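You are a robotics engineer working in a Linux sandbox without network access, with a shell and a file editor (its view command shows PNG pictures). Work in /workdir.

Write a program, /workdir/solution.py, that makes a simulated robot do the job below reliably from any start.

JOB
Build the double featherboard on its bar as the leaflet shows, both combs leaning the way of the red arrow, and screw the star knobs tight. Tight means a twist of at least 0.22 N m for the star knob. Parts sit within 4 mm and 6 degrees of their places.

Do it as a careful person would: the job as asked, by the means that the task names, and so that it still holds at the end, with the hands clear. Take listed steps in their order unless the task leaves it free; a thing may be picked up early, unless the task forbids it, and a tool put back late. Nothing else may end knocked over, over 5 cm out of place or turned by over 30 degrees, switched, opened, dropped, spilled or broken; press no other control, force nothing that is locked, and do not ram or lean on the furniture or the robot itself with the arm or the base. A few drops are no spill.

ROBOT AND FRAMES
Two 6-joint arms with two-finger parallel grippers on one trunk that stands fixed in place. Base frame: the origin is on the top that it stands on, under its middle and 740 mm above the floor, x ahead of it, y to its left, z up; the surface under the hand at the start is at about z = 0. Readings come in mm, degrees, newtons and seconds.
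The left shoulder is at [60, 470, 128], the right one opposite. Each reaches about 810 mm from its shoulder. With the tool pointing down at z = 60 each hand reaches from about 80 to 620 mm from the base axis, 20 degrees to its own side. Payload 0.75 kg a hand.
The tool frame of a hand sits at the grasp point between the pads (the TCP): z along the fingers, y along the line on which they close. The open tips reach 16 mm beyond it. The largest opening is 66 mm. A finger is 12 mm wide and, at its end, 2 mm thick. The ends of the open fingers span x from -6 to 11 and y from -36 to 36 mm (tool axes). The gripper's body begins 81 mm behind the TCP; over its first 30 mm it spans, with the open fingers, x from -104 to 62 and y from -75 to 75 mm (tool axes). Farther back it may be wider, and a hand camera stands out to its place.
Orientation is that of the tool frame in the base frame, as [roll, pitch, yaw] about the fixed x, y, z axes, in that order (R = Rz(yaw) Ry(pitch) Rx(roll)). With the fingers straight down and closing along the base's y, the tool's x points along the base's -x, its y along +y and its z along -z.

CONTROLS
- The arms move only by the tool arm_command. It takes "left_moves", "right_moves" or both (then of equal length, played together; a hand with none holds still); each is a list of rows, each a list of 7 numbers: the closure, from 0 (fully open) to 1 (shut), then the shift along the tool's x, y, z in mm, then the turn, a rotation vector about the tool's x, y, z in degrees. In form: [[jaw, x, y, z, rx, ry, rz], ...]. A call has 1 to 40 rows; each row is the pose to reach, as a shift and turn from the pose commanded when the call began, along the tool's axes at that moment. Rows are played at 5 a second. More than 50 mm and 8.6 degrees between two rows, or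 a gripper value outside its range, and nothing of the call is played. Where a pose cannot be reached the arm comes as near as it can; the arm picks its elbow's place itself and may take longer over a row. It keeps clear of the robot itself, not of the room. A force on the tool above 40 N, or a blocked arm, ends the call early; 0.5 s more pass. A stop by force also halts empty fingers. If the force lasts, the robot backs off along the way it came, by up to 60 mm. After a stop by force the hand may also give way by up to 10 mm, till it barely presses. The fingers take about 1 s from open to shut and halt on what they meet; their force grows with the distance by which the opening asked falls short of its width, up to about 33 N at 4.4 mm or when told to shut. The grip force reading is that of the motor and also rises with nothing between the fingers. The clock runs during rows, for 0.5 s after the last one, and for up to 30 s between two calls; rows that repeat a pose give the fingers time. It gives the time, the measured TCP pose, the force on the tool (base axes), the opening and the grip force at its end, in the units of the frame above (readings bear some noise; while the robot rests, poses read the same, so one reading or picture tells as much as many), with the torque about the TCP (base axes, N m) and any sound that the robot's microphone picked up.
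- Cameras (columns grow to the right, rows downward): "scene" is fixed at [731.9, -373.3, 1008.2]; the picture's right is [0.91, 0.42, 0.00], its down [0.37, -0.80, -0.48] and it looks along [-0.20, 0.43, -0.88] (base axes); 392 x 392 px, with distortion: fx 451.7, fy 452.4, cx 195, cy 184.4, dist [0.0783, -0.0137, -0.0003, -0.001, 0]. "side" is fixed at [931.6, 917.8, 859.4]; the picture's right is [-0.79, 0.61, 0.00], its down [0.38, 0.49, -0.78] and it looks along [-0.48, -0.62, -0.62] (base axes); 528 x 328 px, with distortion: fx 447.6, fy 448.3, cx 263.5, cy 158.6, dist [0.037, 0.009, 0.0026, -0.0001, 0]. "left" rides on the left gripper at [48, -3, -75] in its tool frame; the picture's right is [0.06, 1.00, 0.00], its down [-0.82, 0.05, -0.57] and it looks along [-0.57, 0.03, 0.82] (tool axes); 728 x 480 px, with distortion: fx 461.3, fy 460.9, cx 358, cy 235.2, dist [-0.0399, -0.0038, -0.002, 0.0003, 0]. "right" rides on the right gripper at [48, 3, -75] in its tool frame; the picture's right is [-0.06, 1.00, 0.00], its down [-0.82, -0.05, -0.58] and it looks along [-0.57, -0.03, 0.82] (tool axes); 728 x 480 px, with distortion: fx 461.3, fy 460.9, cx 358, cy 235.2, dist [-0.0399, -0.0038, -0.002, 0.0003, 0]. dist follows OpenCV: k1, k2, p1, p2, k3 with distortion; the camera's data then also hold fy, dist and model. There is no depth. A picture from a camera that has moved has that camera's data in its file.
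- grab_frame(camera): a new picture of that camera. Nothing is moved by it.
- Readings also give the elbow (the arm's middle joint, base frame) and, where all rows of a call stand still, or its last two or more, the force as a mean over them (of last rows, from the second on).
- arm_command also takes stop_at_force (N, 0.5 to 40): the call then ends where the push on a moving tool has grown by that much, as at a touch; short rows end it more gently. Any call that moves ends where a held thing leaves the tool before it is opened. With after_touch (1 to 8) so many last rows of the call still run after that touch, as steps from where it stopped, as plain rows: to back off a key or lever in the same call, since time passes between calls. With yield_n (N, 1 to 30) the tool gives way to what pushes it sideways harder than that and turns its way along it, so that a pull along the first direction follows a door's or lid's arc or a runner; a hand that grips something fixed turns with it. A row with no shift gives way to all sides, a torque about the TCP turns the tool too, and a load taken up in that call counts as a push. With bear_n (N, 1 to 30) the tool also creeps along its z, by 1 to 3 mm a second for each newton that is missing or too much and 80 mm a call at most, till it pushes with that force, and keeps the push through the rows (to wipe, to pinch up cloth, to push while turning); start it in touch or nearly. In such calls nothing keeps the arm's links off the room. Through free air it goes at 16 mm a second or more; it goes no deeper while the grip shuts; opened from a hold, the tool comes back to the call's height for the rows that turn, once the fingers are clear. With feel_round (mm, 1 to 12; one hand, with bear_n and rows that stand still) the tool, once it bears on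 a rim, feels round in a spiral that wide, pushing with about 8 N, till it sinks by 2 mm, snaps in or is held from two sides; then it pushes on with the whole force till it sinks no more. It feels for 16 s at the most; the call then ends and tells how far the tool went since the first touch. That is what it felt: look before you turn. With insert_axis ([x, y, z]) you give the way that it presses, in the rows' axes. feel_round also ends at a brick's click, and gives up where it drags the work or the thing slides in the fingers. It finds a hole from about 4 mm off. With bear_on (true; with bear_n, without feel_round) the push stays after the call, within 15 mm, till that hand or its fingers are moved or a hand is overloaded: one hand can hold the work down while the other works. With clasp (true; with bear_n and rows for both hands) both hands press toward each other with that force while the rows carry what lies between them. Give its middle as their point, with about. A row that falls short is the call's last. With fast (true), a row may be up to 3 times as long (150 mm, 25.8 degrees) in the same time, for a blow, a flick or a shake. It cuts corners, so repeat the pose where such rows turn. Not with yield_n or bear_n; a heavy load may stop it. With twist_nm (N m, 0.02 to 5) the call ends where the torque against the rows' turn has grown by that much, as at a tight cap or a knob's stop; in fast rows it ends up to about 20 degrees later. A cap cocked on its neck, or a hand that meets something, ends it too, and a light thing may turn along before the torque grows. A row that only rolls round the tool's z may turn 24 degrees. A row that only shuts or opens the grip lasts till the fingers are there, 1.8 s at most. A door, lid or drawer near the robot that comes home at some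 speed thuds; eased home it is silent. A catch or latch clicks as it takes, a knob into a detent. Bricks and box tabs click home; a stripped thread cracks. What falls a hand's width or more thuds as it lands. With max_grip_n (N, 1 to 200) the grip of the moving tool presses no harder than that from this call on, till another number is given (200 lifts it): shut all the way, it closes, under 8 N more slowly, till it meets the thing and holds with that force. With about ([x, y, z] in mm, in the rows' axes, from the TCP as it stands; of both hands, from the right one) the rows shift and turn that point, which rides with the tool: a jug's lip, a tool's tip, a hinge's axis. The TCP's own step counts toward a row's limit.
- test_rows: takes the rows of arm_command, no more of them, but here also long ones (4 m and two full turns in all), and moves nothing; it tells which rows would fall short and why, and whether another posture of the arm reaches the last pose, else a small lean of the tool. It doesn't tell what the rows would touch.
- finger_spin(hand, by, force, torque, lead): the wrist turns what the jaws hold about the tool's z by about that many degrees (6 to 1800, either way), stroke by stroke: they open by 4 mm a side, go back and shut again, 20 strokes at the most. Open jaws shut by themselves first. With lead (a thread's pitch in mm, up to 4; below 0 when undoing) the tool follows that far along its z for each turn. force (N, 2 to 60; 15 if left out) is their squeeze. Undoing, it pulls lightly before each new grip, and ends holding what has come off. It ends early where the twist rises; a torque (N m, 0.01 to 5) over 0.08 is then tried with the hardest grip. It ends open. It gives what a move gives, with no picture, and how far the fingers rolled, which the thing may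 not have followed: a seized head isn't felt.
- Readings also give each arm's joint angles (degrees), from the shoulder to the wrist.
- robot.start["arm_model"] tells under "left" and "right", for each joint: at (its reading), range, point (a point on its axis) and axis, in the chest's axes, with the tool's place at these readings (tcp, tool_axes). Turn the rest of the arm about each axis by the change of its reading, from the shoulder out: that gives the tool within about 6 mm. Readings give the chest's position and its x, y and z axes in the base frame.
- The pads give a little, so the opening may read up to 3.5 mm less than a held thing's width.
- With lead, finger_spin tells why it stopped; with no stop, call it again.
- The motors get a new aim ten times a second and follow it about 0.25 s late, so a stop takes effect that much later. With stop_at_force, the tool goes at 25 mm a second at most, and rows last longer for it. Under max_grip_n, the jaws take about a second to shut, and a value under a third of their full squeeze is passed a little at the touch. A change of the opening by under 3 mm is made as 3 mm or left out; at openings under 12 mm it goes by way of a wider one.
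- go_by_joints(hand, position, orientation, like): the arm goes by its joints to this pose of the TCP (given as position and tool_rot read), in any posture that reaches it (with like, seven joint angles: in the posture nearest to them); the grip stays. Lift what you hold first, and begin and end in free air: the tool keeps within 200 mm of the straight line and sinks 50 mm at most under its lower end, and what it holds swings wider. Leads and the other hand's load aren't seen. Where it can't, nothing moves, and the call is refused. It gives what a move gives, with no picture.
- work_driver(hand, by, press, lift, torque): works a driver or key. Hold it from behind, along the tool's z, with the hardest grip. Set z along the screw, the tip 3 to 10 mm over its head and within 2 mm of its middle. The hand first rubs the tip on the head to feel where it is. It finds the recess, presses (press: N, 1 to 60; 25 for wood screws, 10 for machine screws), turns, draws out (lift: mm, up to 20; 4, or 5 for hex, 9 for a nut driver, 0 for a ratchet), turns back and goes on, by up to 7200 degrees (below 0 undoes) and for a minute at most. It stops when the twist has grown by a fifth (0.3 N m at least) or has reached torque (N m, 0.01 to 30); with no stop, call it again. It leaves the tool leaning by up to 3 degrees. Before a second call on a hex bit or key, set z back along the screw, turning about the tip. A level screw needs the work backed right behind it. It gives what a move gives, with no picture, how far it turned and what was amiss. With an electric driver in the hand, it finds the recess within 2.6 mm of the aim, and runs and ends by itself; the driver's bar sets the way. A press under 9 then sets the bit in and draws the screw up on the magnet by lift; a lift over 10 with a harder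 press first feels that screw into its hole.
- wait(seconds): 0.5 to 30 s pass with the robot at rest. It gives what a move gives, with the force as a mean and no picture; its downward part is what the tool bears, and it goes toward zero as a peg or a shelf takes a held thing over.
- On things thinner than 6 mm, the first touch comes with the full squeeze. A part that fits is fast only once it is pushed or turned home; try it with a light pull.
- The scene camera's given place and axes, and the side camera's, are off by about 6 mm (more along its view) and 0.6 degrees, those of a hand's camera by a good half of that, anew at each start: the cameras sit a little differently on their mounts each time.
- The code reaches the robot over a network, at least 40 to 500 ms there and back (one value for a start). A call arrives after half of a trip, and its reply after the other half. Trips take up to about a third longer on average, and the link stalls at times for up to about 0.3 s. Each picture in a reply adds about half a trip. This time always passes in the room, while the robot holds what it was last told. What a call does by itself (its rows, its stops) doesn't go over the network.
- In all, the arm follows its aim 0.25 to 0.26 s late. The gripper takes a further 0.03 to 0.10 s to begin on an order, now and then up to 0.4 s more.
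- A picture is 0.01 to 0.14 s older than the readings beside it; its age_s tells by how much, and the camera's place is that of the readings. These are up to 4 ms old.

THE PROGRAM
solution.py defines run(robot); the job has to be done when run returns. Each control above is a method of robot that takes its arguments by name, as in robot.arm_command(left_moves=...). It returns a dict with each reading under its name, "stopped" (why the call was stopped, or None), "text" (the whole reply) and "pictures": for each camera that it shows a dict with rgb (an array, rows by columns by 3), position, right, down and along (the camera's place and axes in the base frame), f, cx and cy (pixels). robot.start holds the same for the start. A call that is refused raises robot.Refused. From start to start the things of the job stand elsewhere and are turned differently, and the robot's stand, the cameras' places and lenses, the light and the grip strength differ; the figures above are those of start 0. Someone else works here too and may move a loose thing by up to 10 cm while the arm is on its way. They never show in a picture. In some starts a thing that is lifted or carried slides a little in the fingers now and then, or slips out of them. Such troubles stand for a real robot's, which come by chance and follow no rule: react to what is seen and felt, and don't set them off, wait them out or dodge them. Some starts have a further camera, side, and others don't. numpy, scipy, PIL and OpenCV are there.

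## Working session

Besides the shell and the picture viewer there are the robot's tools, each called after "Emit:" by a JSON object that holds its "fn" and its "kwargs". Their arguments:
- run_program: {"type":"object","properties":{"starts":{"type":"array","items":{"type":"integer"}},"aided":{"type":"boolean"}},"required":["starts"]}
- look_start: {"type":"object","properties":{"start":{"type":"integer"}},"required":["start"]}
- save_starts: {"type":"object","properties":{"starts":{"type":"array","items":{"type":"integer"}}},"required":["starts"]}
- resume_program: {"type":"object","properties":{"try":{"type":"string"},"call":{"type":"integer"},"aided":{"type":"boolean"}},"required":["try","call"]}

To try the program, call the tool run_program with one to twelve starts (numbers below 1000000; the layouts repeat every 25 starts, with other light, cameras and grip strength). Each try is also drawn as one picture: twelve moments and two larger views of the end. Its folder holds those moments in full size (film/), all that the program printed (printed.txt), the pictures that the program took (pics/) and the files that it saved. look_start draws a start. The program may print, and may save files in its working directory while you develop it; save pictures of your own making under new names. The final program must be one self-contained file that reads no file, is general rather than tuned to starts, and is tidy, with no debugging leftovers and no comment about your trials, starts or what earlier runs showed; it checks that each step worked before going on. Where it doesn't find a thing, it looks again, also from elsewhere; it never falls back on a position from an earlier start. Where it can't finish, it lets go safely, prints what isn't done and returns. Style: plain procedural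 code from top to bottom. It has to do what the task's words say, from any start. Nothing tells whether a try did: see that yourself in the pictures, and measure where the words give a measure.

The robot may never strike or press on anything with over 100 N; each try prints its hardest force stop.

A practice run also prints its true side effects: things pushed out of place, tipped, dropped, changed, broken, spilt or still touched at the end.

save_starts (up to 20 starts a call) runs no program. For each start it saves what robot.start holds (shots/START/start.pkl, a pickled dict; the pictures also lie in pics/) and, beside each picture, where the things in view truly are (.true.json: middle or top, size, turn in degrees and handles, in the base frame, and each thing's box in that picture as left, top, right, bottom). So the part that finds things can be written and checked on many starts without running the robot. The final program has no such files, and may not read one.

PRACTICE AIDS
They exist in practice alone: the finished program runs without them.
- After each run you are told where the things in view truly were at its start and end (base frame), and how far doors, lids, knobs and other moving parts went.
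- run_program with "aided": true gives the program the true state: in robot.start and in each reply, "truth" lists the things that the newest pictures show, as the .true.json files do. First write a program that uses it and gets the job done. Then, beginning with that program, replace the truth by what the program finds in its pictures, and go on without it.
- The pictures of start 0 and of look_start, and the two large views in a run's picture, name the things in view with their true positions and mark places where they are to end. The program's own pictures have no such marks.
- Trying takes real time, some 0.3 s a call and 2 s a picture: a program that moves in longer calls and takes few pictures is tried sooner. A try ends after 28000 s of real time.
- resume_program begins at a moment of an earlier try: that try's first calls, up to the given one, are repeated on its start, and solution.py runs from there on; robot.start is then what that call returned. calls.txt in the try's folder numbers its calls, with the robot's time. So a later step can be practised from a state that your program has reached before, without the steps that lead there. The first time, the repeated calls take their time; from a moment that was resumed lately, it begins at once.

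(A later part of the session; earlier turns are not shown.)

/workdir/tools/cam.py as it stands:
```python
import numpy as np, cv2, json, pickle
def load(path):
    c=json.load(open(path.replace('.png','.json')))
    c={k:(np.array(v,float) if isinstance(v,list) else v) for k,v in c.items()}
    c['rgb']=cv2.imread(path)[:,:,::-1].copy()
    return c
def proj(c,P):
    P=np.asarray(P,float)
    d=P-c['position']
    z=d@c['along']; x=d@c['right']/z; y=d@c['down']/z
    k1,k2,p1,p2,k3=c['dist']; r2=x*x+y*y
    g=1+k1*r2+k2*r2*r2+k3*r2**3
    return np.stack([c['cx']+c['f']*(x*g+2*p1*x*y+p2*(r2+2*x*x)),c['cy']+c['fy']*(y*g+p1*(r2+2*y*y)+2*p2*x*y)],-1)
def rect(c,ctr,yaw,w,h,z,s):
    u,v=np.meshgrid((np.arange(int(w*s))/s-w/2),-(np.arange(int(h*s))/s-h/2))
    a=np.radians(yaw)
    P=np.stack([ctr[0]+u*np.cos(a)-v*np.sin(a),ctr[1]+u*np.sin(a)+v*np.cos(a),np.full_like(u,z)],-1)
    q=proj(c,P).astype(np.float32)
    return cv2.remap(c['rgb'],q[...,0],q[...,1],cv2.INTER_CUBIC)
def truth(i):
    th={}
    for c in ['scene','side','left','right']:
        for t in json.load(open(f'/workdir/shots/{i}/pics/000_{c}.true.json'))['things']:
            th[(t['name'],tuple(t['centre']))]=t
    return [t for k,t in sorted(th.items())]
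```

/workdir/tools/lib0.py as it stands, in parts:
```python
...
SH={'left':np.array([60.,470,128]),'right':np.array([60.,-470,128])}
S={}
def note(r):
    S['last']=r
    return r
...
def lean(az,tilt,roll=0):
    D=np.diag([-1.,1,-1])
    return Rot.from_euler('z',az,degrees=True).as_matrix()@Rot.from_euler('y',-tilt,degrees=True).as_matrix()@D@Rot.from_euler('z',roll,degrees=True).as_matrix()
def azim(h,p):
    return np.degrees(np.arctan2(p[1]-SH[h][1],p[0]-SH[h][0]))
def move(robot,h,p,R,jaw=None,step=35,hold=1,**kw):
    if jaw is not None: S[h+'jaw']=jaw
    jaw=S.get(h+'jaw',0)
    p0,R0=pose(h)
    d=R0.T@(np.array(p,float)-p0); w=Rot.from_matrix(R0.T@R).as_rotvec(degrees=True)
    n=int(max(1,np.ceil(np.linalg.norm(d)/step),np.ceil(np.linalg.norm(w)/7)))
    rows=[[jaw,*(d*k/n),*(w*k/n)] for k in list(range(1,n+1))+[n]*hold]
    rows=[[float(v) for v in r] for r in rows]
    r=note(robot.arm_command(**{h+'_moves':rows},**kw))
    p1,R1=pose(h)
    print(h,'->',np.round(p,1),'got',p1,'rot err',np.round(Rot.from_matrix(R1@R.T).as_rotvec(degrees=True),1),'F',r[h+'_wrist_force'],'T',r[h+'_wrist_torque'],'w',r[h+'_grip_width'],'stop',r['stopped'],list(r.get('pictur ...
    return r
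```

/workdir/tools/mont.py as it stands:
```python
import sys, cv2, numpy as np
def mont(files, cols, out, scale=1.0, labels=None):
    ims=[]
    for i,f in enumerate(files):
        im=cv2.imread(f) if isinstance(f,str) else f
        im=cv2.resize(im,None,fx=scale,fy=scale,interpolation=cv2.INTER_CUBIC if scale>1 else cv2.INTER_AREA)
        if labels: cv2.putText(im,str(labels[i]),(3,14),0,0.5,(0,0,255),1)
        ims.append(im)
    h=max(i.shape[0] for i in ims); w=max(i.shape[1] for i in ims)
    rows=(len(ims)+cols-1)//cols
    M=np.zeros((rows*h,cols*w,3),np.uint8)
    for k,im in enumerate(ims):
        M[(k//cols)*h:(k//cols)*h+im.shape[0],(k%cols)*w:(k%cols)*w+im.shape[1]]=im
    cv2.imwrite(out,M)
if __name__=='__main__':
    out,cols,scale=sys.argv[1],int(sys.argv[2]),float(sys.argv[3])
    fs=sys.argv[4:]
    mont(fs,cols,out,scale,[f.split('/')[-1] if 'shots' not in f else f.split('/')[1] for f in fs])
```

Emit:
{"fn": "run_program", "kwargs": {"starts": [0,1,2], "aided": true}}

```text
start 0: the program ran to its end; ended at 122 s after 92 calls; force stops 0; side effects: none; picture: runs/005_start0/film.png
truly, at the start (base frame, mm): ash featherboard middle [372.0, -232.0, 18.0], turned 2.0 degrees; ash featherboard middle [445.0, 324.0, 18.0], turned -75.0 degrees; walnut spacer middle [500.0, -175.0, 18.0], turned 175.0 degrees; thick brass washer middle [530.0, -215.0, 21.0], turned 90.0 degrees; walnut spacer middle [525.0, 230.0, 18.0], turned 90.0 degrees; thick brass washer middle [530.0, 305.0, 21.0], turned 90.0 degrees; star knob middle [583.0, 146.0, 20.0], turned 35.0 degrees; star knob middle [640.0, 219.0, 20.0], turned 154.0 degrees; mitre slot bar middle [455.0, 45.0, 49.0], turned 90.0 degrees; featherboard leaflet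 middle [185.0, 130.0, 133.0], turned 88.0 degrees; featherboard kit board middle [500.0, 45.0, 12.0], turned 90.0 degrees
truly, at the end (base frame, mm): ash featherboard middle [372.0, -232.0, 18.0], turned 2.0 degrees; ash featherboard middle [445.0, 324.0, 18.0], turned -75.0 degrees; walnut spacer middle [500.0, -175.0, 18.0], turned 175.0 degrees; thick brass washer middle [530.0, -215.0, 21.0], turned 90.0 degrees; walnut spacer middle [525.0, 230.0, 18.0], turned 90.0 degrees; thick brass washer middle [530.0, 305.0, 21.0], turned 90.0 degrees; star knob middle [583.0, 146.0, 20.0], turned 35.0 degrees; star knob middle [640.0, 219.0, 20.0], turned 154.0 degrees; featherboard leaflet middle [185.0, 130.0, 133.0], turned 88.0 degrees; mitre slot bar middle [455.0, 45.0, 49.0], turned 90.0 degrees; featherboard kit board middle [500.0, 45.0, 12.0], turned 90.0 degrees
 F [0.6, -0.1, 1.0] T [-0.01, 0.03, -0.03] w 66.1 stop None [] [54.6, 8.0, 0.0, 98.6, 1.3, 48.5, 44.0]
right -> [400.8 -89.9 180.9] got [397.  -88.8 180.8] rot err [0.  0.3 0.5] F [-2.8, -3.5, -1.3] T [0.02, -0.02, -0.02] w 66.1 stop None [] [48.3, 31.5, 0.0, 53.2, 0.6, 94.6, -21.7]
right -> [ 414.5 -117.3  159.9] got [ 417.6 -118.   153.7] rot err [-0.6  0.4 -0.3] F [2.5, 2.4, -0.6] T [0.01, 0.05, -0.02] w 66.1 stop None [] [43.7, 23.0, 0.0, 72.7, 2.1, 75.3, -24.0]
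right -> [ 461.2 -251.3  176.7] got [ 460.5 -250.6  172.3] rot err [0.5 0.7 0. ] F [0.0, 0.2, -1.1] T [0.02, -0.05, -0.03] w 66.1 stop None [] [28.4, 19.9, 0.0, 73.5, 0.7, 86.9, -32.3]
right -> [466.7 -78.5 139.6] got [465.6 -81.4 149.8] rot err [-0.  -1.  -0.2] F [-4.1, -4.2, -1.9] T [0.0, 0.03, -0.06] w 66.1 stop None [] [43.4, 36.5, 0.0, 51.2, 1.0, 82.1, -45.4]
right -> [ 430.5 -327.7  217.5] got [ 435.  -323.2  212.7] rot err [0.5 0.1 0.5] F [3.1, 1.2, 0.9] T [0.03, 0.0, -0.03] w 66.1 stop None [] [21.7, 9.1, 0.0, 81.4, -0.5, 90.5, -41.7]
right -> [ 422.7 -177.6  219.8] got [ 424.  -182.7  222. ] rot err [-0.3 -0.2 -0.3] F [-2.5, -1.9, -1.3] T [-0.01, 0.01, 0.04] w 66.1 stop None [] [35.6, 28.1, 0.0, 51.5, 6.6, 107.7, 46.3]
right -> [ 438.6 -212.7  139.4] got [ 438.1 -209.9  133.7] rot err [-0.2  0.3 -0.4] F [2.7, 2.2, 0.7] T [-0.03, 0.02, -0.02] w 66.1 stop None [] [35.7, 26.1, 0.0, 71.4, -2.7, 89.4, -21.8]
right -> [ 399.2 -113.7  146.3] got [ 399.2 -115.8  145.9] rot err [-0.7  0.   0.7] F [2.2, 2.5, 0.2] T [-0.02, 0.04, 0.06] w 66.1 stop None [] [45.4, 19.7, 0.0, 79.5, 2.3, 70.1, -20.6]
right -> [359.8 -10.8 167.3] got [359.7 -12.5 175.6] rot err [ 0.6 -0.5 -0.1] F [-2.4, -3.9, -1.1] T [0.02, 0.02, 0.06] w 66.1 stop None [] [59.5, 34.3, 0.0, 50.1, -7.4, 87.1, 43.3]
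right -> [ 427.4 -209.8  213.1] got [ 425.9 -206.4  204.4] rot err [-0.2  0.9 -0.3] F [-0.2, -0.5, -1.1] T [0.01, -0.01, -0.04] w 66.1 stop None [] [34.1, 26.3, 0.0, 58.0, 3.8, 105.5, 14.1]
right -> [331.3 -71.5 211.7] got [327.5 -73.  217.9] rot err [ 0.5 -0.8  0.5] F [-1.7, -2.6, -1.3] T [-0.01, 0.01, 0.04] w 66.1 stop None [] [56.1, 24.7, 0.0, 57.3, -0.3, 97.4, 26.0]
right -> [383.1 -55.1 167.5] got [382.8 -56.3 167. ] rot err [-0.4  0.  -0.3] F [-2.8, -3.9, -1.1] T [-0.01, -0.06, -0.04] w 66.1 stop None [] [52.2, 33.9, 0.0, 51.8, -0.4, 91.8, 8.3]
right -> [ 380 -330  260] got [ 384.6 -326.1  257.3] rot err [ 0.8  0.2 -0.1] F [2.1, 1.3, 0.8] T [0.01, -0.01, 0.01] w 66.1 stop None [] [23.4, -0.7, 0.0, 85.3, 0.8, 95.3, 0.0]

start 1: the program ran to its end; ended at 132 s after 92 calls; force stops 0; side effects: none; picture: runs/005_start1/film.png
truly, at the start (base frame, mm): ash featherboard middle [456.0, -215.0, 18.0], turned 79.0 degrees; ash featherboard middle [419.0, 342.0, 18.0], turned -114.0 degrees; walnut spacer middle [537.0, -209.0, 18.0], turned 75.0 degrees; thick brass washer middle [580.0, -215.0, 21.0], turned 90.0 degrees; walnut spacer middle [523.0, 286.0, 18.0], turned -174.0 degrees; thick brass washer middle [580.0, 305.0, 21.0], turned 90.0 degrees; star knob middle [640.0, 53.0, 20.0], turned 93.0 degrees; star knob middle [639.0, 167.0, 20.0], turned -44.0 degrees; featherboard leaflet middle [209.0, -16.0, 133.0], turned 95.0 degrees; mitre slot bar middle [505.0, 45.0, 49.0], turned 90.0 degrees; featherboard kit board middle [550.0, 45.0, 12.0], turned 90.0 degrees
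truly, at the end (base frame, mm): ash featherboard middle [456.0, -215.0, 18.0], turned 79.0 degrees; ash featherboard middle [419.0, 342.0, 18.0], turned -114.0 degrees; walnut spacer middle [537.0, -209.0, 18.0], turned 75.0 degrees; thick brass washer middle [580.0, -215.0, 21.0], turned 90.0 degrees; walnut spacer middle [523.0, 286.0, 18.0], turned -174.0 degrees; thick brass washer middle [580.0, 305.0, 21.0], turned 90.0 degrees; star knob middle [640.0, 53.0, 20.0], turned 93.0 degrees; star knob middle [639.0, 167.0, 20.0], turned -44.0 degrees; featherboard leaflet middle [209.0, -16.0, 133.0], turned 95.0 degrees; mitre slot bar middle [505.0, 45.0, 49.0], turned 90.0 degrees; featherboard kit board middle [550.0, 45.0, 12.0], turned 90.0 degrees
w 66.0 stop None [] [50.2, 26.1, 0.0, 59.8, -8.7, 87.1, 87.1]
right -> [ 386.  -228.2  152.9] got [ 386.5 -224.   148.9] rot err [-0.   0.5 -0.6] F [1.5, 2.1, 0.4] T [-0.03, 0.03, -0.04] w 66.0 stop None [] [42.0, 3.3, 0.0, 102.8, -11.5, 61.9, 44.1]
right -> [ 535.5 -341.1  216.9] got [ 533.3 -341.1  221.4] rot err [ 0.6 -0.2  0.1] F [-4.3, -2.0, -2.3] T [0.0, -0.02, -0.02] w 66.0 stop None [] [15.6, 30.8, 0.0, 46.5, -1.1, 104.8, -58.0]
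right -> [ 451.8 -285.5  135.2] got [ 455.1 -289.6  129. ] rot err [-0.7  0.5  0.6] F [3.3, 1.4, 0.0] T [-0.02, 0.0, 0.04] w 66.0 stop None [] [24.1, 15.0, 0.0, 89.2, 1.0, 73.5, -25.2]
right -> [ 452.7 -304.9  154. ] got [ 448.8 -303.   149.3] rot err [ 0.   0.4 -0.5] F [0.0, 0.9, -0.9] T [0.02, -0.03, 0.01] w 66.0 stop None [] [23.3, 12.6, 0.0, 88.7, -0.1, 77.1, -39.6]
right -> [ 443.2 -290.6  147.7] got [ 447.4 -293.5  153. ] rot err [ 0.1 -0.2  0. ] F [2.2, 0.9, -0.4] T [-0.04, 0.04, 0.03] w 66.0 stop None [] [23.2, 11.1, 0.0, 90.3, 2.8, 74.2, -32.9]
right -> [ 517.7 -272.3  157.2] got [ 516.3 -273.   164.1] rot err [ 0.6 -0.8 -0.8] F [-4.6, -1.9, -1.1] T [0.02, -0.04, -0.04] w 66.0 stop None [] [26.9, 38.8, 0.0, 44.8, -9.3, 106.9, -47.8]
right -> [ 395.7 -165.3  211.3] got [ 395.8 -165.5  203.1] rot err [-1.1  0.4  1. ] F [3.0, 2.1, 0.5] T [-0.02, 0.01, 0.06] w 66.0 stop None [] [40.0, 24.7, 0.0, 60.6, 5.1, 101.9, 42.0]
right -> [ 540.6 -263.1  175.9] got [ 536.6 -260.8  182.1] rot err [ 0.8 -0.4 -0.2] F [-3.3, -0.2, -0.1] T [0.0, -0.04, -0.03] w 66.0 stop None [] [24.0, 38.2, 0.0, 41.2, -0.9, 102.5, -48.5]
right -> [ 401.  -235.5  211.9] got [ 404.9 -237.1  207.5] rot err [-0.3  0.3  0.1] F [2.2, 2.3, 0.5] T [0.02, 0.06, 0.07] w 66.0 stop None [] [34.3, 11.0, 0.0, 79.8, -0.5, 89.1, 32.1]
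right -> [ 452.9 -155.9  139.4] got [ 450.6 -160.2  143.4] rot err [-0.2 -0.2  0.4] F [-2.2, -1.3, -2.1] T [-0.02, 0.05, 0.04] w 66.0 stop None [] [39.5, 26.5, 0.0, 68.7, -2.6, 81.2, 79.3]
right -> [ 394.9 -186.3  193.4] got [ 398.7 -181.3  187.9] rot err [-0.1  0.3 -1.1] F [2.1, 2.2, -0.9] T [0.07, 0.0, -0.02] w 66.0 stop None [] [42.8, 13.3, 0.0, 80.6, -5.3, 80.8, 44.5]
right -> [ 452.9 -151.1  164.5] got [ 448.5 -148.7  175.8] rot err [ 0.9 -0.9  0.7] F [-0.6, 0.1, 0.4] T [0.0, 0.02, -0.01] w 66.0 stop None [] [39.9, 13.2, 0.0, 86.0, -1.0, 56.7, -51.6]
right -> [ 380 -330  260] got [ 380.9 -329.   251.2] rot err [-0.6  1.4  0.6] F [-0.6, -0.5, -1.3] T [-0.05, -0.03, 0.04] w 66.0 stop None [] [23.7, -0.6, 0.0, 86.3, 0.0, 95.8, -0.5]

start 2: the program ran to its end; ended at 112 s after 92 calls; force stops 0; side effects: none; picture: runs/005_start2/film.png
truly, at the start (base frame, mm): ash featherboard middle [448.0, -197.0, 18.0], turned -111.0 degrees; ash featherboard middle [361.0, 404.0, 18.0], turned 37.0 degrees; walnut spacer middle [545.0, -86.0, 18.0], turned 10.0 degrees; thick brass washer middle [530.0, -165.0, 21.0], turned 90.0 degrees; walnut spacer middle [481.0, 343.0, 18.0], turned -97.0 degrees; thick brass washer middle [530.0, 355.0, 21.0], turned 90.0 degrees; star knob middle [635.0, -9.0, 20.0], turned -15.0 degrees; star knob middle [590.0, 401.0, 20.0], turned -49.0 degrees; featherboard leaflet middle [174.0, 70.0, 133.0], turned 92.0 degrees; mitre slot bar middle [455.0, 95.0, 49.0], turned 90.0 degrees; featherboard kit board middle [500.0, 95.0, 12.0], turned 90.0 degrees
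truly, at the end (base frame, mm): ash featherboard middle [448.0, -197.0, 18.0], turned -111.0 degrees; ash featherboard middle [361.0, 404.0, 18.0], turned 37.0 degrees; walnut spacer middle [545.0, -86.0, 18.0], turned 10.0 degrees; thick brass washer middle [530.0, -165.0, 21.0], turned 90.0 degrees; walnut spacer middle [481.0, 343.0, 18.0], turned -97.0 degrees; thick brass washer middle [530.0, 355.0, 21.0], turned 90.0 degrees; star knob middle [635.0, -9.0, 20.0], turned -15.0 degrees; star knob middle [590.0, 401.0, 20.0], turned -49.0 degrees; mitre slot bar middle [455.0, 95.0, 49.0], turned 90.0 degrees; featherboard kit board middle [500.0, 95.0, 12.0], turned 90.0 degrees; featherboard leaflet middle [174.0, 70.0, 133.0], turned 92.0 degrees
 -0.02, -0.01] w 66.0 stop None [] [31.2, 10.3, 0.0, 91.9, -0.3, 76.5, -39.8]
right -> [ 406.1 -248.3  147.7] got [ 410.  -247.3  153.8] rot err [ 0.5 -0.8  0.8] F [3.0, 2.4, 0.3] T [-0.04, -0.03, 0.08] w 66.0 stop None [] [31.2, 8.6, 0.0, 93.5, 2.9, 72.8, -33.6]
right -> [ 440.5 -107.7  142.5] got [ 442.7 -113.9  144.8] rot err [-0.2 -0.  -0.6] F [-3.6, -2.9, -1.3] T [0.03, 0.0, 0.0] w 66.0 stop None [] [44.3, 43.3, 0.0, 39.6, -3.8, 104.0, 29.0]
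right -> [375.9 -89.4 205. ] got [375.2 -85.2 197.2] rot err [-0.7 -0.1  0.4] F [2.7, 3.7, 1.3] T [0.01, 0.02, 0.03] w 66.0 stop None [] [51.3, 29.2, 0.0, 53.9, -1.5, 96.5, 49.8]
right -> [ 499.1 -287.9  190.5] got [ 493.4 -289.1  194.9] rot err [ 1.   0.  -0.8] F [-3.5, -0.1, -1.0] T [0.01, -0.02, -0.06] w 66.0 stop None [] [18.9, 17.3, 0.0, 73.8, 9.0, 82.4, -103.7]
right -> [ 440.4 -171.4  148.1] got [ 443.2 -174.8  149.2] rot err [-0.  -0.2  0.5] F [-3.3, -2.8, 0.1] T [0.0, -0.03, 0.04] w 66.0 stop None [] [36.1, 29.3, 0.0, 63.0, 3.7, 92.0, 40.0]
right -> [ 438.9 -138.5  143.9] got [ 439.1 -136.8  143.1] rot err [-0.   0.3  0.2] F [-3.0, -2.4, -0.6] T [0.03, -0.03, 0.02] w 66.0 stop None [] [40.2, 34.8, 0.0, 54.9, 2.9, 94.8, 51.0]
right -> [ 408.4 -122.7  150.7] got [ 409.  -122.7  151.6] rot err [-0.1 -0.1 -0.9] F [-3.6, -4.2, -0.8] T [0.02, 0.01, 0.01] w 66.0 stop None [] [44.4, 39.5, 0.0, 45.8, 1.2, 107.4, 6.1]
right -> [3.260e+02 1.000e-01 1.448e+02] got [322.8   1.4 135. ] rot err [-1.   0.1  1. ] F [2.3, 2.9, 0.4] T [0.0, 0.04, 0.07] w 66.0 stop None [] [63.9, 29.8, 0.0, 65.9, -8.7, 72.9, 39.7]
right -> [ 414.1 -223.2  155.3] got [ 415.2 -221.5  156.4] rot err [ 0.9  0.1 -0.8] F [2.9, 2.4, 0.1] T [-0.01, 0.04, -0.04] w 66.0 stop None [] [34.2, 14.2, 0.0, 85.0, 1.8, 79.0, -37.8]
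right -> [454.7 -96.3 173.1] got [ 452.  -100.7  178.2] rot err [-0.3 -0.1  0. ] F [-2.9, -3.2, -1.6] T [-0.01, -0.01, -0.08] w 66.0 stop None [] [39.0, 31.7, 0.0, 54.6, 11.6, 85.2, -44.7]
right -> [ 451.7 -248.5  156.8] got [ 452.1 -244.3  150.9] rot err [0.5 0.3 0.7] F [2.6, 1.8, 0.7] T [-0.02, 0.01, 0.02] w 66.0 stop None [] [27.6, 15.1, 0.0, 85.1, 5.4, 73.8, -38.7]
right -> [ 499.2 -209.8  140.5] got [ 497.9 -215.8  144.7] rot err [ 0.2 -0.2 -0.9] F [-4.2, -0.9, -0.4] T [0.0, 0.02, -0.07] w 66.0 stop None [] [29.2, 25.6, 0.0, 70.2, 2.5, 77.2, -72.6]
right -> [ 380 -330  260] got [ 383.6 -326.   257.9] rot err [ 0.  -0.3  1.3] F [2.9, 1.5, 1.9] T [-0.03, -0.03, 0.02] w 66.0 stop None [] [24.1, -0.9, 0.0, 85.4, -0.1, 95.3, -0.9]
```

```bash
ls /workdir/runs /workdir/runs/*start1
```

```text
/workdir/runs:
002_start1
004_start0
005_start0
005_start1
005_start2

/workdir/runs/002_start1:
pics

/workdir/runs/005_start1:
calls.txt
film
film.png
log.pkl
pics
printed.txt
solution.py
```

```bash
cd /workdir; python3 - <<'E'
import sys; sys.path.insert(0,'tools')
import pickle,cv2
from mont import mont
ims=[];lab=[]
for s in (1,2):
    log,T,am=pickle.load(open(f'runs/005_start{s}/log.pkl','rb'))
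    for k in (0,3,6,9,24,27,30,33):
        ims.append(log[k][2]['rgb'][:,:,::-1].copy()); lab.append(f'{s}:{k}')
mont(ims,4,'view/a.png',0.55,lab)
E
```

```text
(no output)
```

View /workdir/view/a.png

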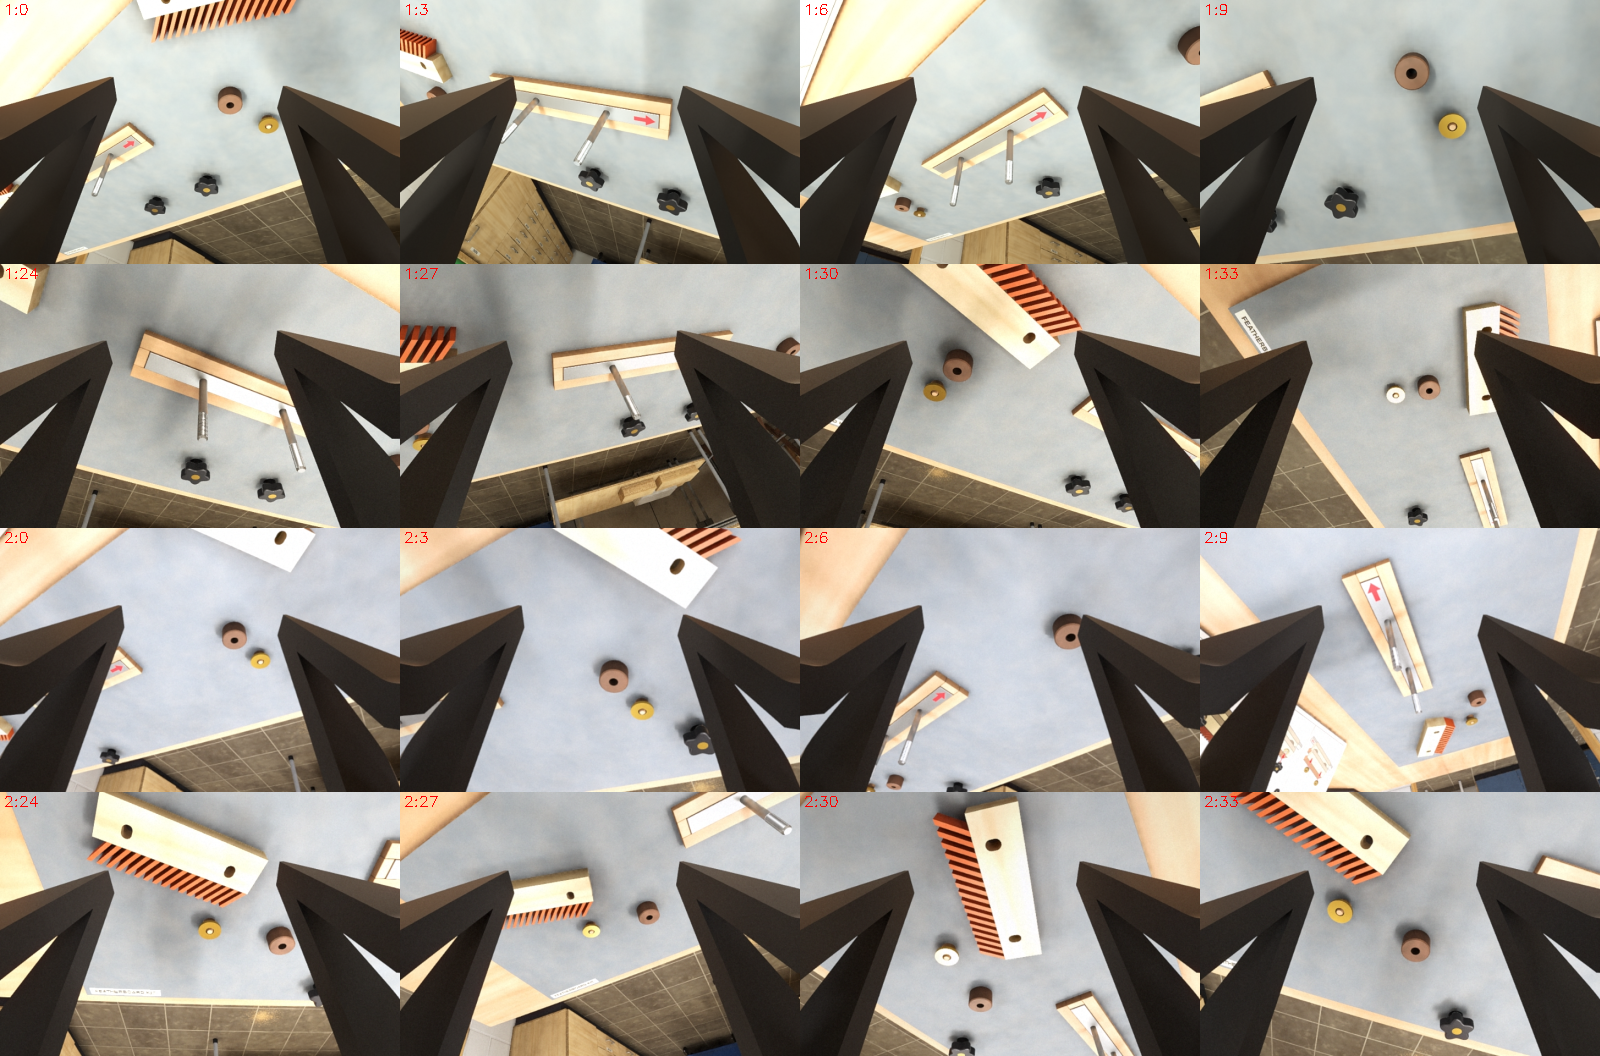

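```bash
cd /workdir; sed -i "s/^    print(h,'->'/    say(h,'->'/" tools/lib0.py; cat >> tools/lib0.py <<'E'
def say(*a):
    with open('log.txt','a') as f: print(*a,file=f)
def reach(h,p,R):
    return np.linalg.norm(np.array(p)-200*R[:,2]-SH[h])
E
cat tools/lib0.py > solution.py; cat >> solution.py <<'E'
def run(robot):
    note(robot.start)
    T=robot.start['truth']
    log=[]
    def shot(h,r):
        g=robot.grab_frame(camera=h)
        log.append((h,{k:v for k,v in r.items() if k not in('pictures',)},g['pictures'][h]))
    for h,s in (('left',1),('right',-1)):
        move(robot,h,[380,s*330,260],lean(azim(h,[380,s*330]),0))
    h='left'
    move(robot,h,[540,200,150],lean(-10,30))
    shot(h,move(robot,h,[590,178,45],lean(-10,35)))
    shot(h,move(robot,h,[615,170,45],lean(-10,20)))
    shot(h,move(robot,h,[632,168,65],lean(-20,15)))
    move(robot,h,[540,330,150],lean(-10,30))
    shot(h,move(robot,h,[555,325,55],lean(-30,35)))
    move(robot,h,[480,200,180],lean(-40,30))
    shot(h,move(robot,h,[470,130,110],lean(-50,25)))
    move(robot,h,[450,200,200],lean(-80,20))
    h='right'
    move(robot,h,[450,-120,150],lean(0,0))
    shot('left',move(robot,'left',[450,140,200],lean(-90,50)))
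    move(robot,h,[450,-120,150],lean(90,0)); shot('left',S['last'])
    move(robot,h,[450,-120,150],lean(90,0),jaw=0.6,hold=4); shot('left',S['last']); shot('right',S['last'])
    move(robot,h,[450,-120,150],lean(0,0),jaw=1,hold=4); shot('left',S['last']); shot('right',S['last'])
    pickle.dump((log,T,robot.start['arm_model']),open('log.pkl','wb'))
E
```

```text
(no output)
```

Emit:
{"fn": "run_program", "kwargs": {"starts": [1], "aided": true}}

```text
start 1: the program ran to its end; ended at 38 s after 27 calls; force stops 0; side effects: none; picture: runs/006_start1/film.png
truly, at the start (base frame, mm): ash featherboard middle [456.0, -215.0, 18.0], turned 79.0 degrees; ash featherboard middle [419.0, 342.0, 18.0], turned -114.0 degrees; walnut spacer middle [537.0, -209.0, 18.0], turned 75.0 degrees; thick brass washer middle [580.0, -215.0, 21.0], turned 90.0 degrees; walnut spacer middle [523.0, 286.0, 18.0], turned -174.0 degrees; thick brass washer middle [580.0, 305.0, 21.0], turned 90.0 degrees; star knob middle [640.0, 53.0, 20.0], turned 93.0 degrees; star knob middle [639.0, 167.0, 20.0], turned -44.0 degrees; featherboard leaflet middle [209.0, -16.0, 133.0], turned 95.0 degrees; mitre slot bar middle [505.0, 45.0, 49.0], turned 90.0 degrees; featherboard kit board middle [550.0, 45.0, 12.0], turned 90.0 degrees
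truly, at the end (base frame, mm): ash featherboard middle [456.0, -215.0, 18.0], turned 79.0 degrees; ash featherboard middle [419.0, 342.0, 18.0], turned -114.0 degrees; walnut spacer middle [537.0, -209.0, 18.0], turned 75.0 degrees; thick brass washer middle [580.0, -215.0, 21.0], turned 90.0 degrees; walnut spacer middle [523.0, 286.0, 18.0], turned -174.0 degrees; thick brass washer middle [580.0, 305.0, 21.0], turned 90.0 degrees; star knob middle [640.0, 53.0, 20.0], turned 93.0 degrees; star knob middle [639.0, 167.0, 20.0], turned -44.0 degrees; mitre slot bar middle [505.0, 45.0, 49.0], turned 90.0 degrees; featherboard kit board middle [550.0, 45.0, 12.0], turned 90.0 degrees; featherboard leaflet middle [209.0, -16.0, 133.0], turned 95.0 degrees
```

```bash
cd /workdir; python3 - <<'E'
import sys; sys.path.insert(0,'tools')
import pickle,cv2
from mont import mont
log,T,am=pickle.load(open(f'runs/006_start1/log.pkl','rb'))
ks=[0,1,2,3,4,5,6,8]
mont([log[k][2]['rgb'][:,:,::-1].copy() for k in ks],2,'view/a.png',1,ks)
E
```

```text
(no output)
```

View /workdir/view/a.png

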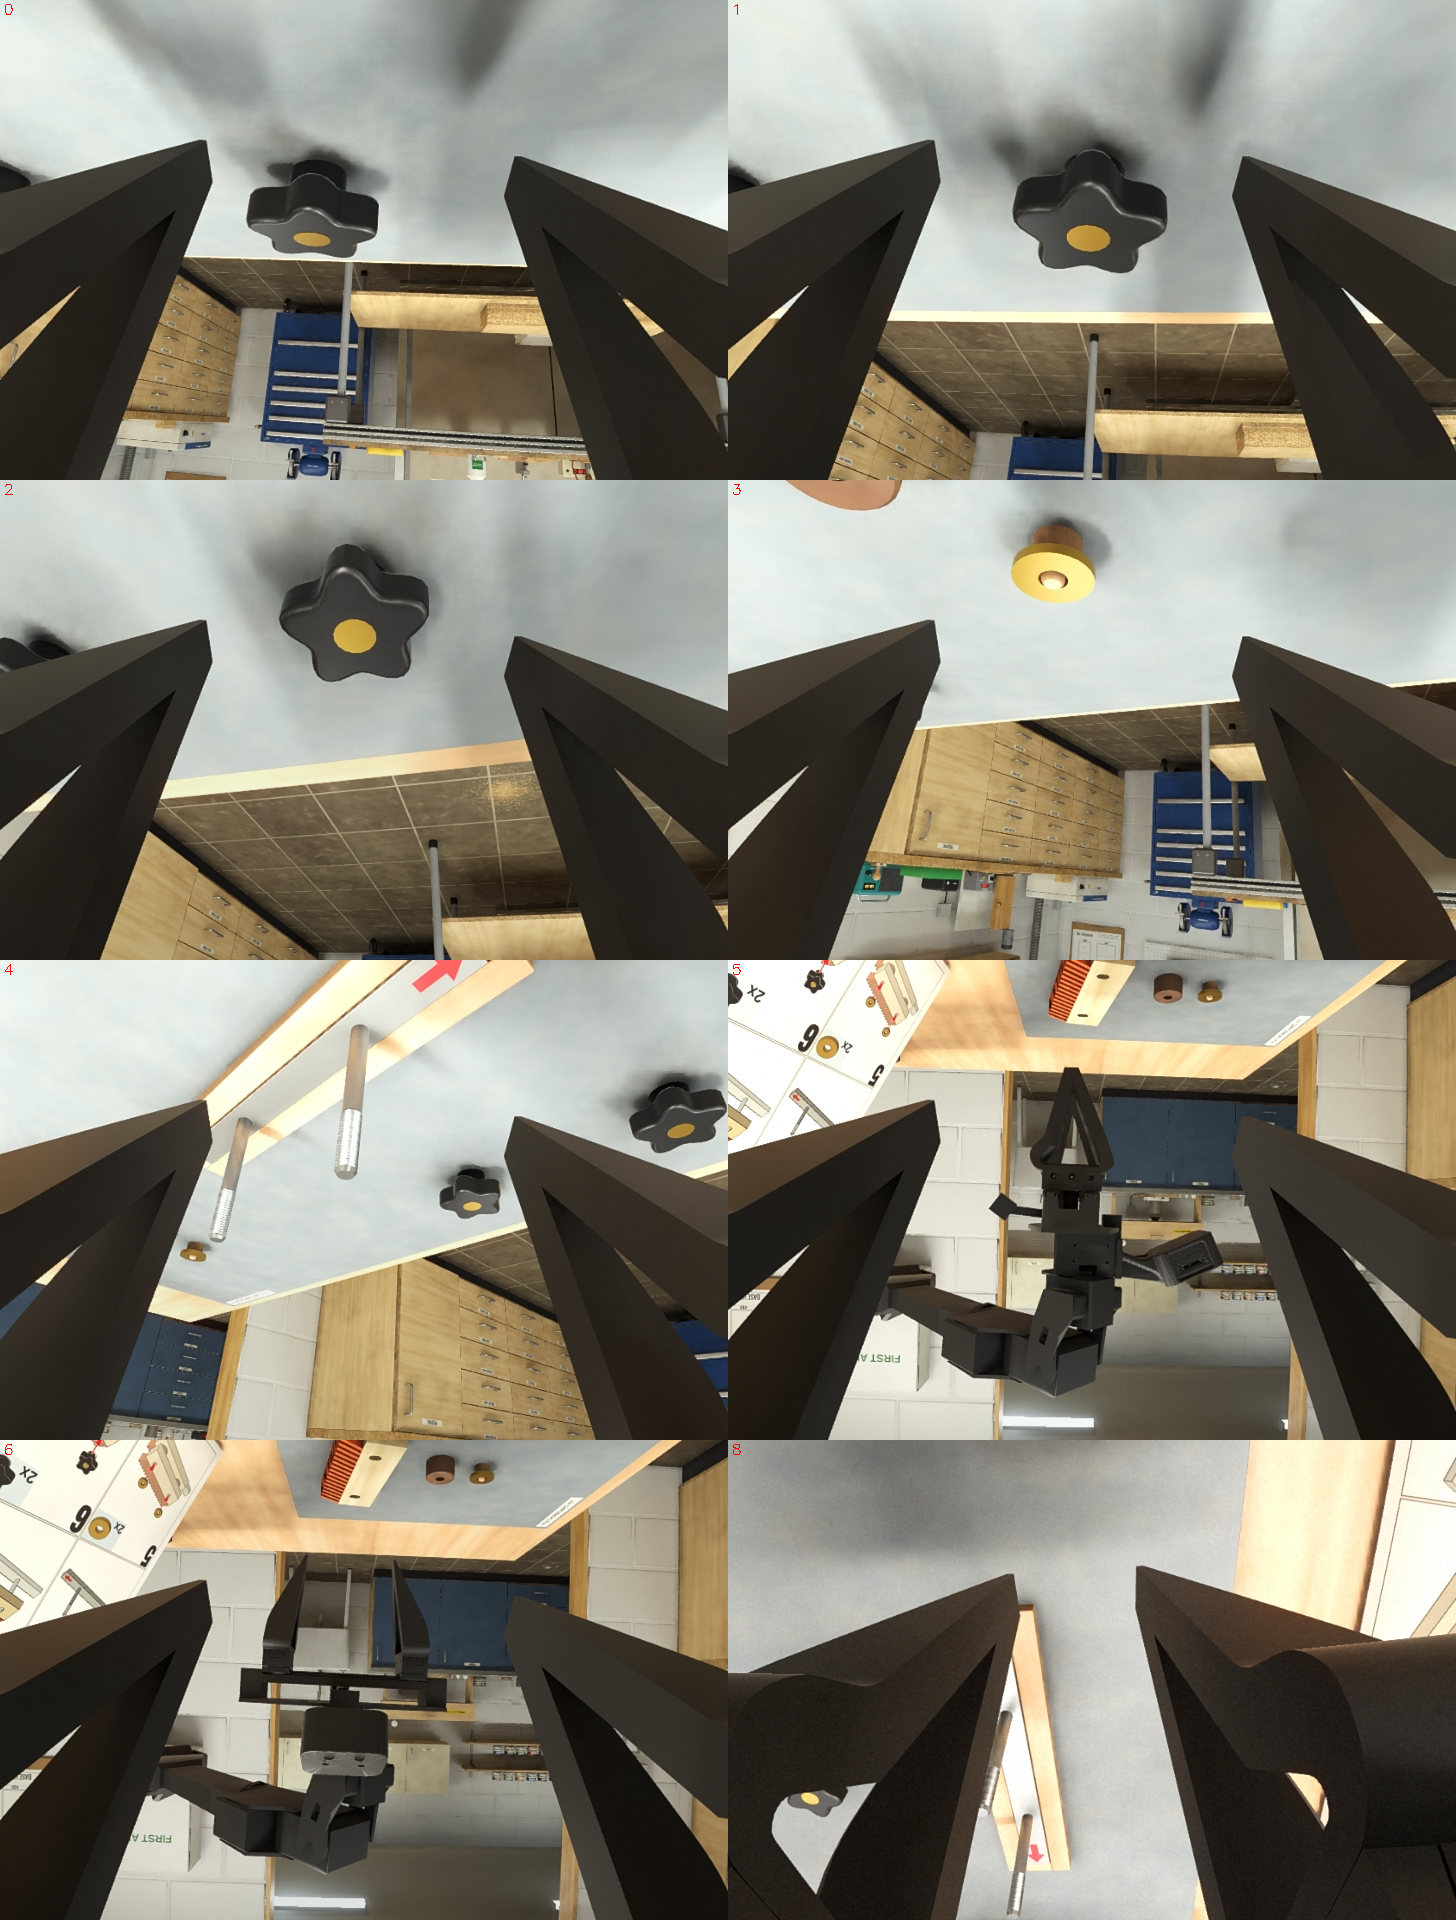

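```bash
cd /workdir; cat > tools/fit0.py <<'E'
import numpy as np, cv2, pickle
from scipy.spatial.transform import Rotation as Rot
from scipy.optimize import least_squares
from cam import proj
def rz(a): return Rot.from_euler('z',a,degrees=True).as_matrix()
def seg(a,b,step=4):
    a,b=np.array(a,float),np.array(b,float); L=np.linalg.norm(b-a); n=max(1,int(L/step))
    t=(np.arange(n)+.5)/n
    return np.hstack([a+t[:,None]*(b-a),np.tile((b-a)/L,(n,1))])
def circ(r,z,n=24,c=(0,0)):
    a=np.arange(n)*2*np.pi/n
    return np.stack([c[0]+r*np.cos(a),c[1]+r*np.sin(a),z+0*a,-np.sin(a),np.cos(a),0*a],1)
def poly(pts,z,step=4):
    return np.vstack([seg([*pts[i],z],[*pts[(i+1)%len(pts)],z],step) for i in range(len(pts))])
def sides(r,z0,z1,eye,c=(0,0),step=3):
    d=eye[:2]-c; a=np.arctan2(d[1],d[0]); b=np.arccos(min(1,r/np.linalg.norm(d)))
    return np.vstack([seg([c[0]+r*np.cos(t),c[1]+r*np.sin(t),z0],[c[0]+r*np.cos(t),c[1]+r*np.sin(t),z1],step) for t in (a+b,a-b)])
def facing(C,eye,s=1,c=(0,0)):
    n=np.stack([C[:,4],-C[:,3]],1); d=eye[:2]-C[:,:2]
    return C[s*np.sum(n*d,1)/np.linalg.norm(d,axis=1)>0.1]
G0=dict(sp_r=14,sp_h=4.5,sp_c=1,wa_r=12,wa_h=4.3,kn_i=5.5,fb_l=70,fb_a=-29,fb_b=7,fb_s=45,fb_sy=-7,fb_sr=4.5,fb_sl=2,
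 ho_l=110,ho_w=24,ho_z=9,bar_z=9.5,st_r=4,st_s=45,mat_l=430,mat_w=170,ar0=68,ar1=82,ar2=94,arw=2.5,arh=6.5)
def model(kind,eye,G):
    if kind=='spacer':
        return [circ(G['sp_h'],18,16),facing(circ(G['sp_r']-.3,17.7),eye,-1),sides(G['sp_r'],3,16,eye)]
    if kind=='washer':
        return [facing(circ(G['wa_r'],3),eye,-1),facing(circ(G['wa_r'],0),eye,1)]
    if kind=='knob':
        return [circ(G['kn_i'],22,20)]
    if kind=='featherboard':
        l,a,b=G['fb_l'],G['fb_a'],G['fb_b']
        out=[poly([(-l,a),(l,a),(l,b),(-l,b)],18,5)]
        for s in (-1,1):
            C=circ(G['fb_sr'],18,16,(s*G['fb_s'],G['fb_sy'])); C[:,1]+=G['fb_sl']*np.sign(np.round(-C[:,3],6)); out.append(C)
        return out
    if kind=='bar':
        l,w=G['ho_l'],G['ho_w']
        out=[facing(poly([(-l,-w),(l,-w),(l,w),(-l,w)],G['ho_z'],5),eye,-1)]
        a0,a1,a2,w,h=[G[k] for k in('ar0','ar1','ar2','arw','arh')]
        out.append(poly([(a0,-w),(a1,-w),(a1,-h),(a2,0),(a1,h),(a1,w),(a0,w)],G['bar_z'],3))
        for s in(-1,1): out.append(sides(G['st_r'],14,76,eye,np.array([s*G['st_s'],0]),5))
        return out
    if kind=='board':
        l,w=G['mat_l'],G['mat_w']
        return [poly([(-l,-w),(l,-w),(l,w),(-l,w)],0,12)]
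def objs(T):
    out=[]
    for t in T:
        k=t['name'].split()[-1]
        if k=='leaflet': continue
        out.append(dict(kind=k,p=np.array([*t['centre'][:2],9. if k=='board' else t['foot_top_z'][0]]),R=rz(t['yaw'])))
    return out
def camR(c):
    R=np.stack([c['right'],c['down'],c['along']],1); u,_,v=np.linalg.svd(R); return u@v
def withpose(c,R,p):
    return dict(c,right=R[:,0],down=R[:,1],along=R[:,2],position=p)
def world(O,c,G):
    W=[];I=[]
    for i,o in enumerate(O):
        eye=o['R'].T@(c['position']-o['p'])
        C=np.vstack(model(o['kind'],eye,G))
        W.append(np.hstack([C[:,:3]@o['R'].T+o['p'],C[:,3:]@o['R'].T])); I+= [i]*len(C)
    return np.vstack(W),np.array(I)
def pix(c,W,mask):
    d=W[:,:3]-c['position']; z=d@c['along']
    ok=(z>20)&(z>0.6*np.linalg.norm(d,axis=1))
    q=proj(c,W[:,:3]); t=proj(c,W[:,:3]+.1*W[:,3:])-q; t/=np.linalg.norm(t,axis=1)[:,None]+1e-12
    H,Wd=mask.shape
    ok&=(q[:,0]>3)&(q[:,0]<Wd-4)&(q[:,1]>3)&(q[:,1]<H-4)
    ok[ok]=~mask[q[ok,1].astype(int),q[ok,0].astype(int)]
    return q,np.stack([-t[:,1],t[:,0]],1),ok
def tensor(rgb,s):
    im=cv2.GaussianBlur(rgb.astype(np.float32),(0,0),s)
    gx=cv2.Sobel(im,-1,1,0)/8; gy=cv2.Sobel(im,-1,0,1)/8
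    return (gx*gx).sum(2),(gx*gy).sum(2),(gy*gy).sum(2)
def coarse(c,O,G,mask):
    a,b,d=tensor(c['rgb'],1.5); m=np.sqrt(a+d)+1e-6; k=np.minimum(m,8)/8/(m*m)*(~mask)
    u=cv2.GaussianBlur((a-d)*k,(0,0),2); v=cv2.GaussianBlur(2*b*k,(0,0),2)
    W,I=world(O,c,G); R0=camR(c); best=(-1,)
    d=W[:,:3]-c['position']; keep=d@c['along']>0.65*np.linalg.norm(d,axis=1); W=W[keep]
    for ax in np.arange(-7,7.1,.7):
      for ay in np.arange(-7,7.1,.7):
        for az in np.arange(-6,6.1,1.5):
            R=R0@Rot.from_rotvec([ax,ay,az],degrees=True).as_matrix()
            q,n,ok=pix(withpose(c,R,c['position']),W,mask)
            x,y=q[ok].round().astype(int).T; n=n[ok]
            s=np.sum(u[y,x]*(n[:,0]**2-n[:,1]**2)+v[y,x]*2*n[:,0]*n[:,1])
            if s>best[0]: best=(s,R)
    return withpose(c,best[1],c['position'])
def edges(c,q,n,L):
    im=c.setdefault('sm',cv2.GaussianBlur(c['rgb'].astype(np.float32),(0,0),.7))
    s=np.arange(-L-1,L+1.01,.5); t=np.stack([n[:,1],-n[:,0]],1)
    pr=0
    for k in(-1,0,1):
        xy=(q[:,None]+s[None,:,None]*n[:,None]+k*t[:,None]).astype(np.float32)
        pr=pr+cv2.remap(im,xy[...,0],xy[...,1],cv2.INTER_LINEAR,borderMode=cv2.BORDER_REPLICATE)/3
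    g=np.linalg.norm(pr[:,2:]-pr[:,:-2],axis=2); s=s[1:-1]
    pk=(g[:,1:-1]>=g[:,2:])&(g[:,1:-1]>g[:,:-2])
    j=np.argmax(pk*np.minimum(g[:,1:-1],40)*np.exp(-.5*(s[1:-1]/(.7*L))**2),1)+1; i=np.arange(len(q))
    a,b,d=g[i,j-1],g[i,j],g[i,j+1]
    off=s[j]+.25*(a-d)/np.minimum(a-2*b+d,-1e-6)
    return off,(b>5)&pk[i,j-1]
def refine(c,O,G,mask,Ls=(10,6,4,3,3)):
    for L in Ls:
        W,I=world(O,c,G); q,n,ok=pix(c,W,mask); idx=np.where(ok)[0]
        if len(idx)<20: return None
        off,g=edges(c,q[idx],n[idx],L); idx=idx[g]; Q=q[idx]+off[g,None]*n[idx]; N=n[idx]
        R0,p0=camR(c),c['position']
        f=lambda x:withpose(c,R0@Rot.from_rotvec(x[:3],degrees=True).as_matrix(),p0+x[3:])
        res=lambda x:np.r_[np.sum((proj(f(x),W[idx,:3])-Q)*N,1),x*.01]
        s=least_squares(res,np.zeros(6),loss='cauchy',f_scale=L/5); c=f(s.x)
    c['meas']=(idx,Q,N,I[idx]); c['inl']=np.mean(np.abs(s.fun[:-6])<1)*len(idx)/ok.sum(); c['cov']=np.linalg.inv(s.jac.T@s.jac)
    return c
def draw(c,O,G,mask,s=1):
    im=cv2.resize(c['rgb'][:,:,::-1],None,fx=s,fy=s,interpolation=cv2.INTER_CUBIC)
    W,I=world(O,c,G); q,n,ok=pix(c,W,mask)
    for x,y in q[ok]: cv2.circle(im,(int((x+.5)*s),int((y+.5)*s)),1,(0,255,0),-1)
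    return im
def fmask(log,h):
    m=np.percentile([p['rgb'].max(2) for hh,r,p in log if hh==h],40,axis=0)
    m=(m<110).astype(np.uint8)
    m=cv2.morphologyEx(m,cv2.MORPH_OPEN,np.ones((9,9)))
    return cv2.dilate(m,np.ones((11,11)))>0
E
cat > tools/a1.py <<'E'
import sys; sys.path.insert(0,'tools')
from fit0 import *
from mont import mont
s=int(sys.argv[1])
log,T,am=pickle.load(open(f'runs/005_start{s}/log.pkl','rb'))
O=objs(T); M={h:fmask(log,h) for h in('left','right')}
out=[]
for k,(h,r,c) in enumerate(log):
    c1=refine(coarse(c,O,G0,M[h]),O,G0,M[h])
    out.append(c1)
pickle.dump((out,M),open(f'view/fit{s}.pkl','wb'))
E
(python3 tools/a1.py 1 & python3 tools/a1.py 2; wait); python3 tools/a1.py 0
python3 - <<'E'
import sys; sys.path.insert(0,'tools')
from fit0 import *
from mont import mont
log,T,am=pickle.load(open(f'runs/005_start1/log.pkl','rb')); out,M=pickle.load(open('view/fit1.pkl','rb')); O=objs(T)
for k,((h,r,c),c1) in enumerate(zip(log,out)):
    if k%2==0: print(k,h,round(c1['inl'],2),np.round(Rot.from_matrix(camR(c1)@camR(c).T).as_rotvec(degrees=True),1),np.round(c1['position']-c['position'],1),np.round(np.sqrt(np.diag(c1['cov'])),1))
mont([draw(out[k],O,G0,M[log[k][0]]) for k in (3,6,30,33)],2,'view/a.png')
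E
```

```text
0 left 0.52 [-1.7  1.7  0.1] [-2.5 -2.7  3.1] [0.1 0.2 0.1 0.8 0.8 0.9]
2 left 0.78 [-3.3  2.4 -0.5] [0.3 4.2 5.1] [0.1 0.1 0.1 0.4 0.5 0.4]
4 left 0.56 [-2.5  4.1  0.1] [4.8 3.3 4.6] [0.1 0.1 0.1 0.3 0.5 0.6]
6 left 0.69 [-1.9  4.6  0.4] [5.7 3.9 9.3] [0.1 0.1 0.1 0.4 0.5 0.6]
8 left 0.91 [-3.8  2.3 -0.6] [0.3 7.  3.1] [0.1 0.1 0.1 0.5 0.6 0.4]
10 left 0.84 [-3.6  2.4 -1.3] [0.8 8.  5.3] [0.1 0.2 0.1 0.5 0.7 0.4]
12 left 0.84 [-3.9  2.4 -0.3] [ 0.   8.  -0.3] [0.1 0.2 0.1 0.6 0.7 0.4]
14 left 0.8 [-2.6  3.3 -1.1] [3.3 8.1 1.9] [0.2 0.1 0.1 0.6 0.9 0.7]
16 left 0.95 [-3.3  2.5 -0.4] [-0.1  5.5  4.1] [0.1 0.1 0.1 0.4 0.6 0.9]
18 left 0.74 [-2.4  3.1 -0.7] [1.5 7.3 4.8] [0.1 0.1 0.1 0.5 0.6 0.6]
20 left 0.8 [-2.   3.4 -0.6] [1.5 6.7 6.3] [0.1 0.2 0.1 0.4 0.6 0.7]
22 right 0.89 [-1.3 -0.4 -0.3] [-4.   0.4  2.3] [0.  0.  0.1 0.2 0.8 0.4]
24 right 0.6 [-1.   1.3 -0.3] [6.4 4.6 5.8] [0.1 0.1 0.1 0.3 0.6 0.5]
26 right 0.86 [-1.5 -0.6 -0.7] [ 1.   4.2 -1.6] [0.1 0.1 0.1 0.4 0.8 0.6]
28 right 0.88 [-1.4 -0.5 -0.5] [-1.5  4.8  1.4] [0.1 0.1 0.1 0.3 0.4 0.5]
30 right 0.89 [-1.4 -0.5 -0.5] [-1.5  4.5  1.6] [0.1 0.1 0.1 0.3 0.4 0.5]
32 right 0.72 [-1.4  0.5 -1. ] [3.5 7.4 4.5] [0.1 0.1 0.1 0.2 0.5 0.6]
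34 right 0.88 [-1.5 -0.5 -0.5] [-2.6  5.   2. ] [0.1 0.1 0.  0.3 0.5 0.3]
36 right 0.83 [-1.3 -0.4 -0.4] [-2.4  3.9  2.2] [0.1 0.1 0.  0.3 0.3 0.4]
38 right 0.86 [-1.4 -0.6 -0.5] [ 0.6  3.8 -0.2] [0.1 0.1 0.1 0.4 0.6 0.5]
40 right 0.82 [-1.4 -0.7 -0.7] [ 0.2  4.8 -0.6] [0.2 0.2 0.1 0.5 1.  1.1]
42 right 0.83 [-1.3 -0.7 -0.6] [0.5 4.7 0.3] [0.1 0.2 0.1 0.3 0.9 0.8]
```

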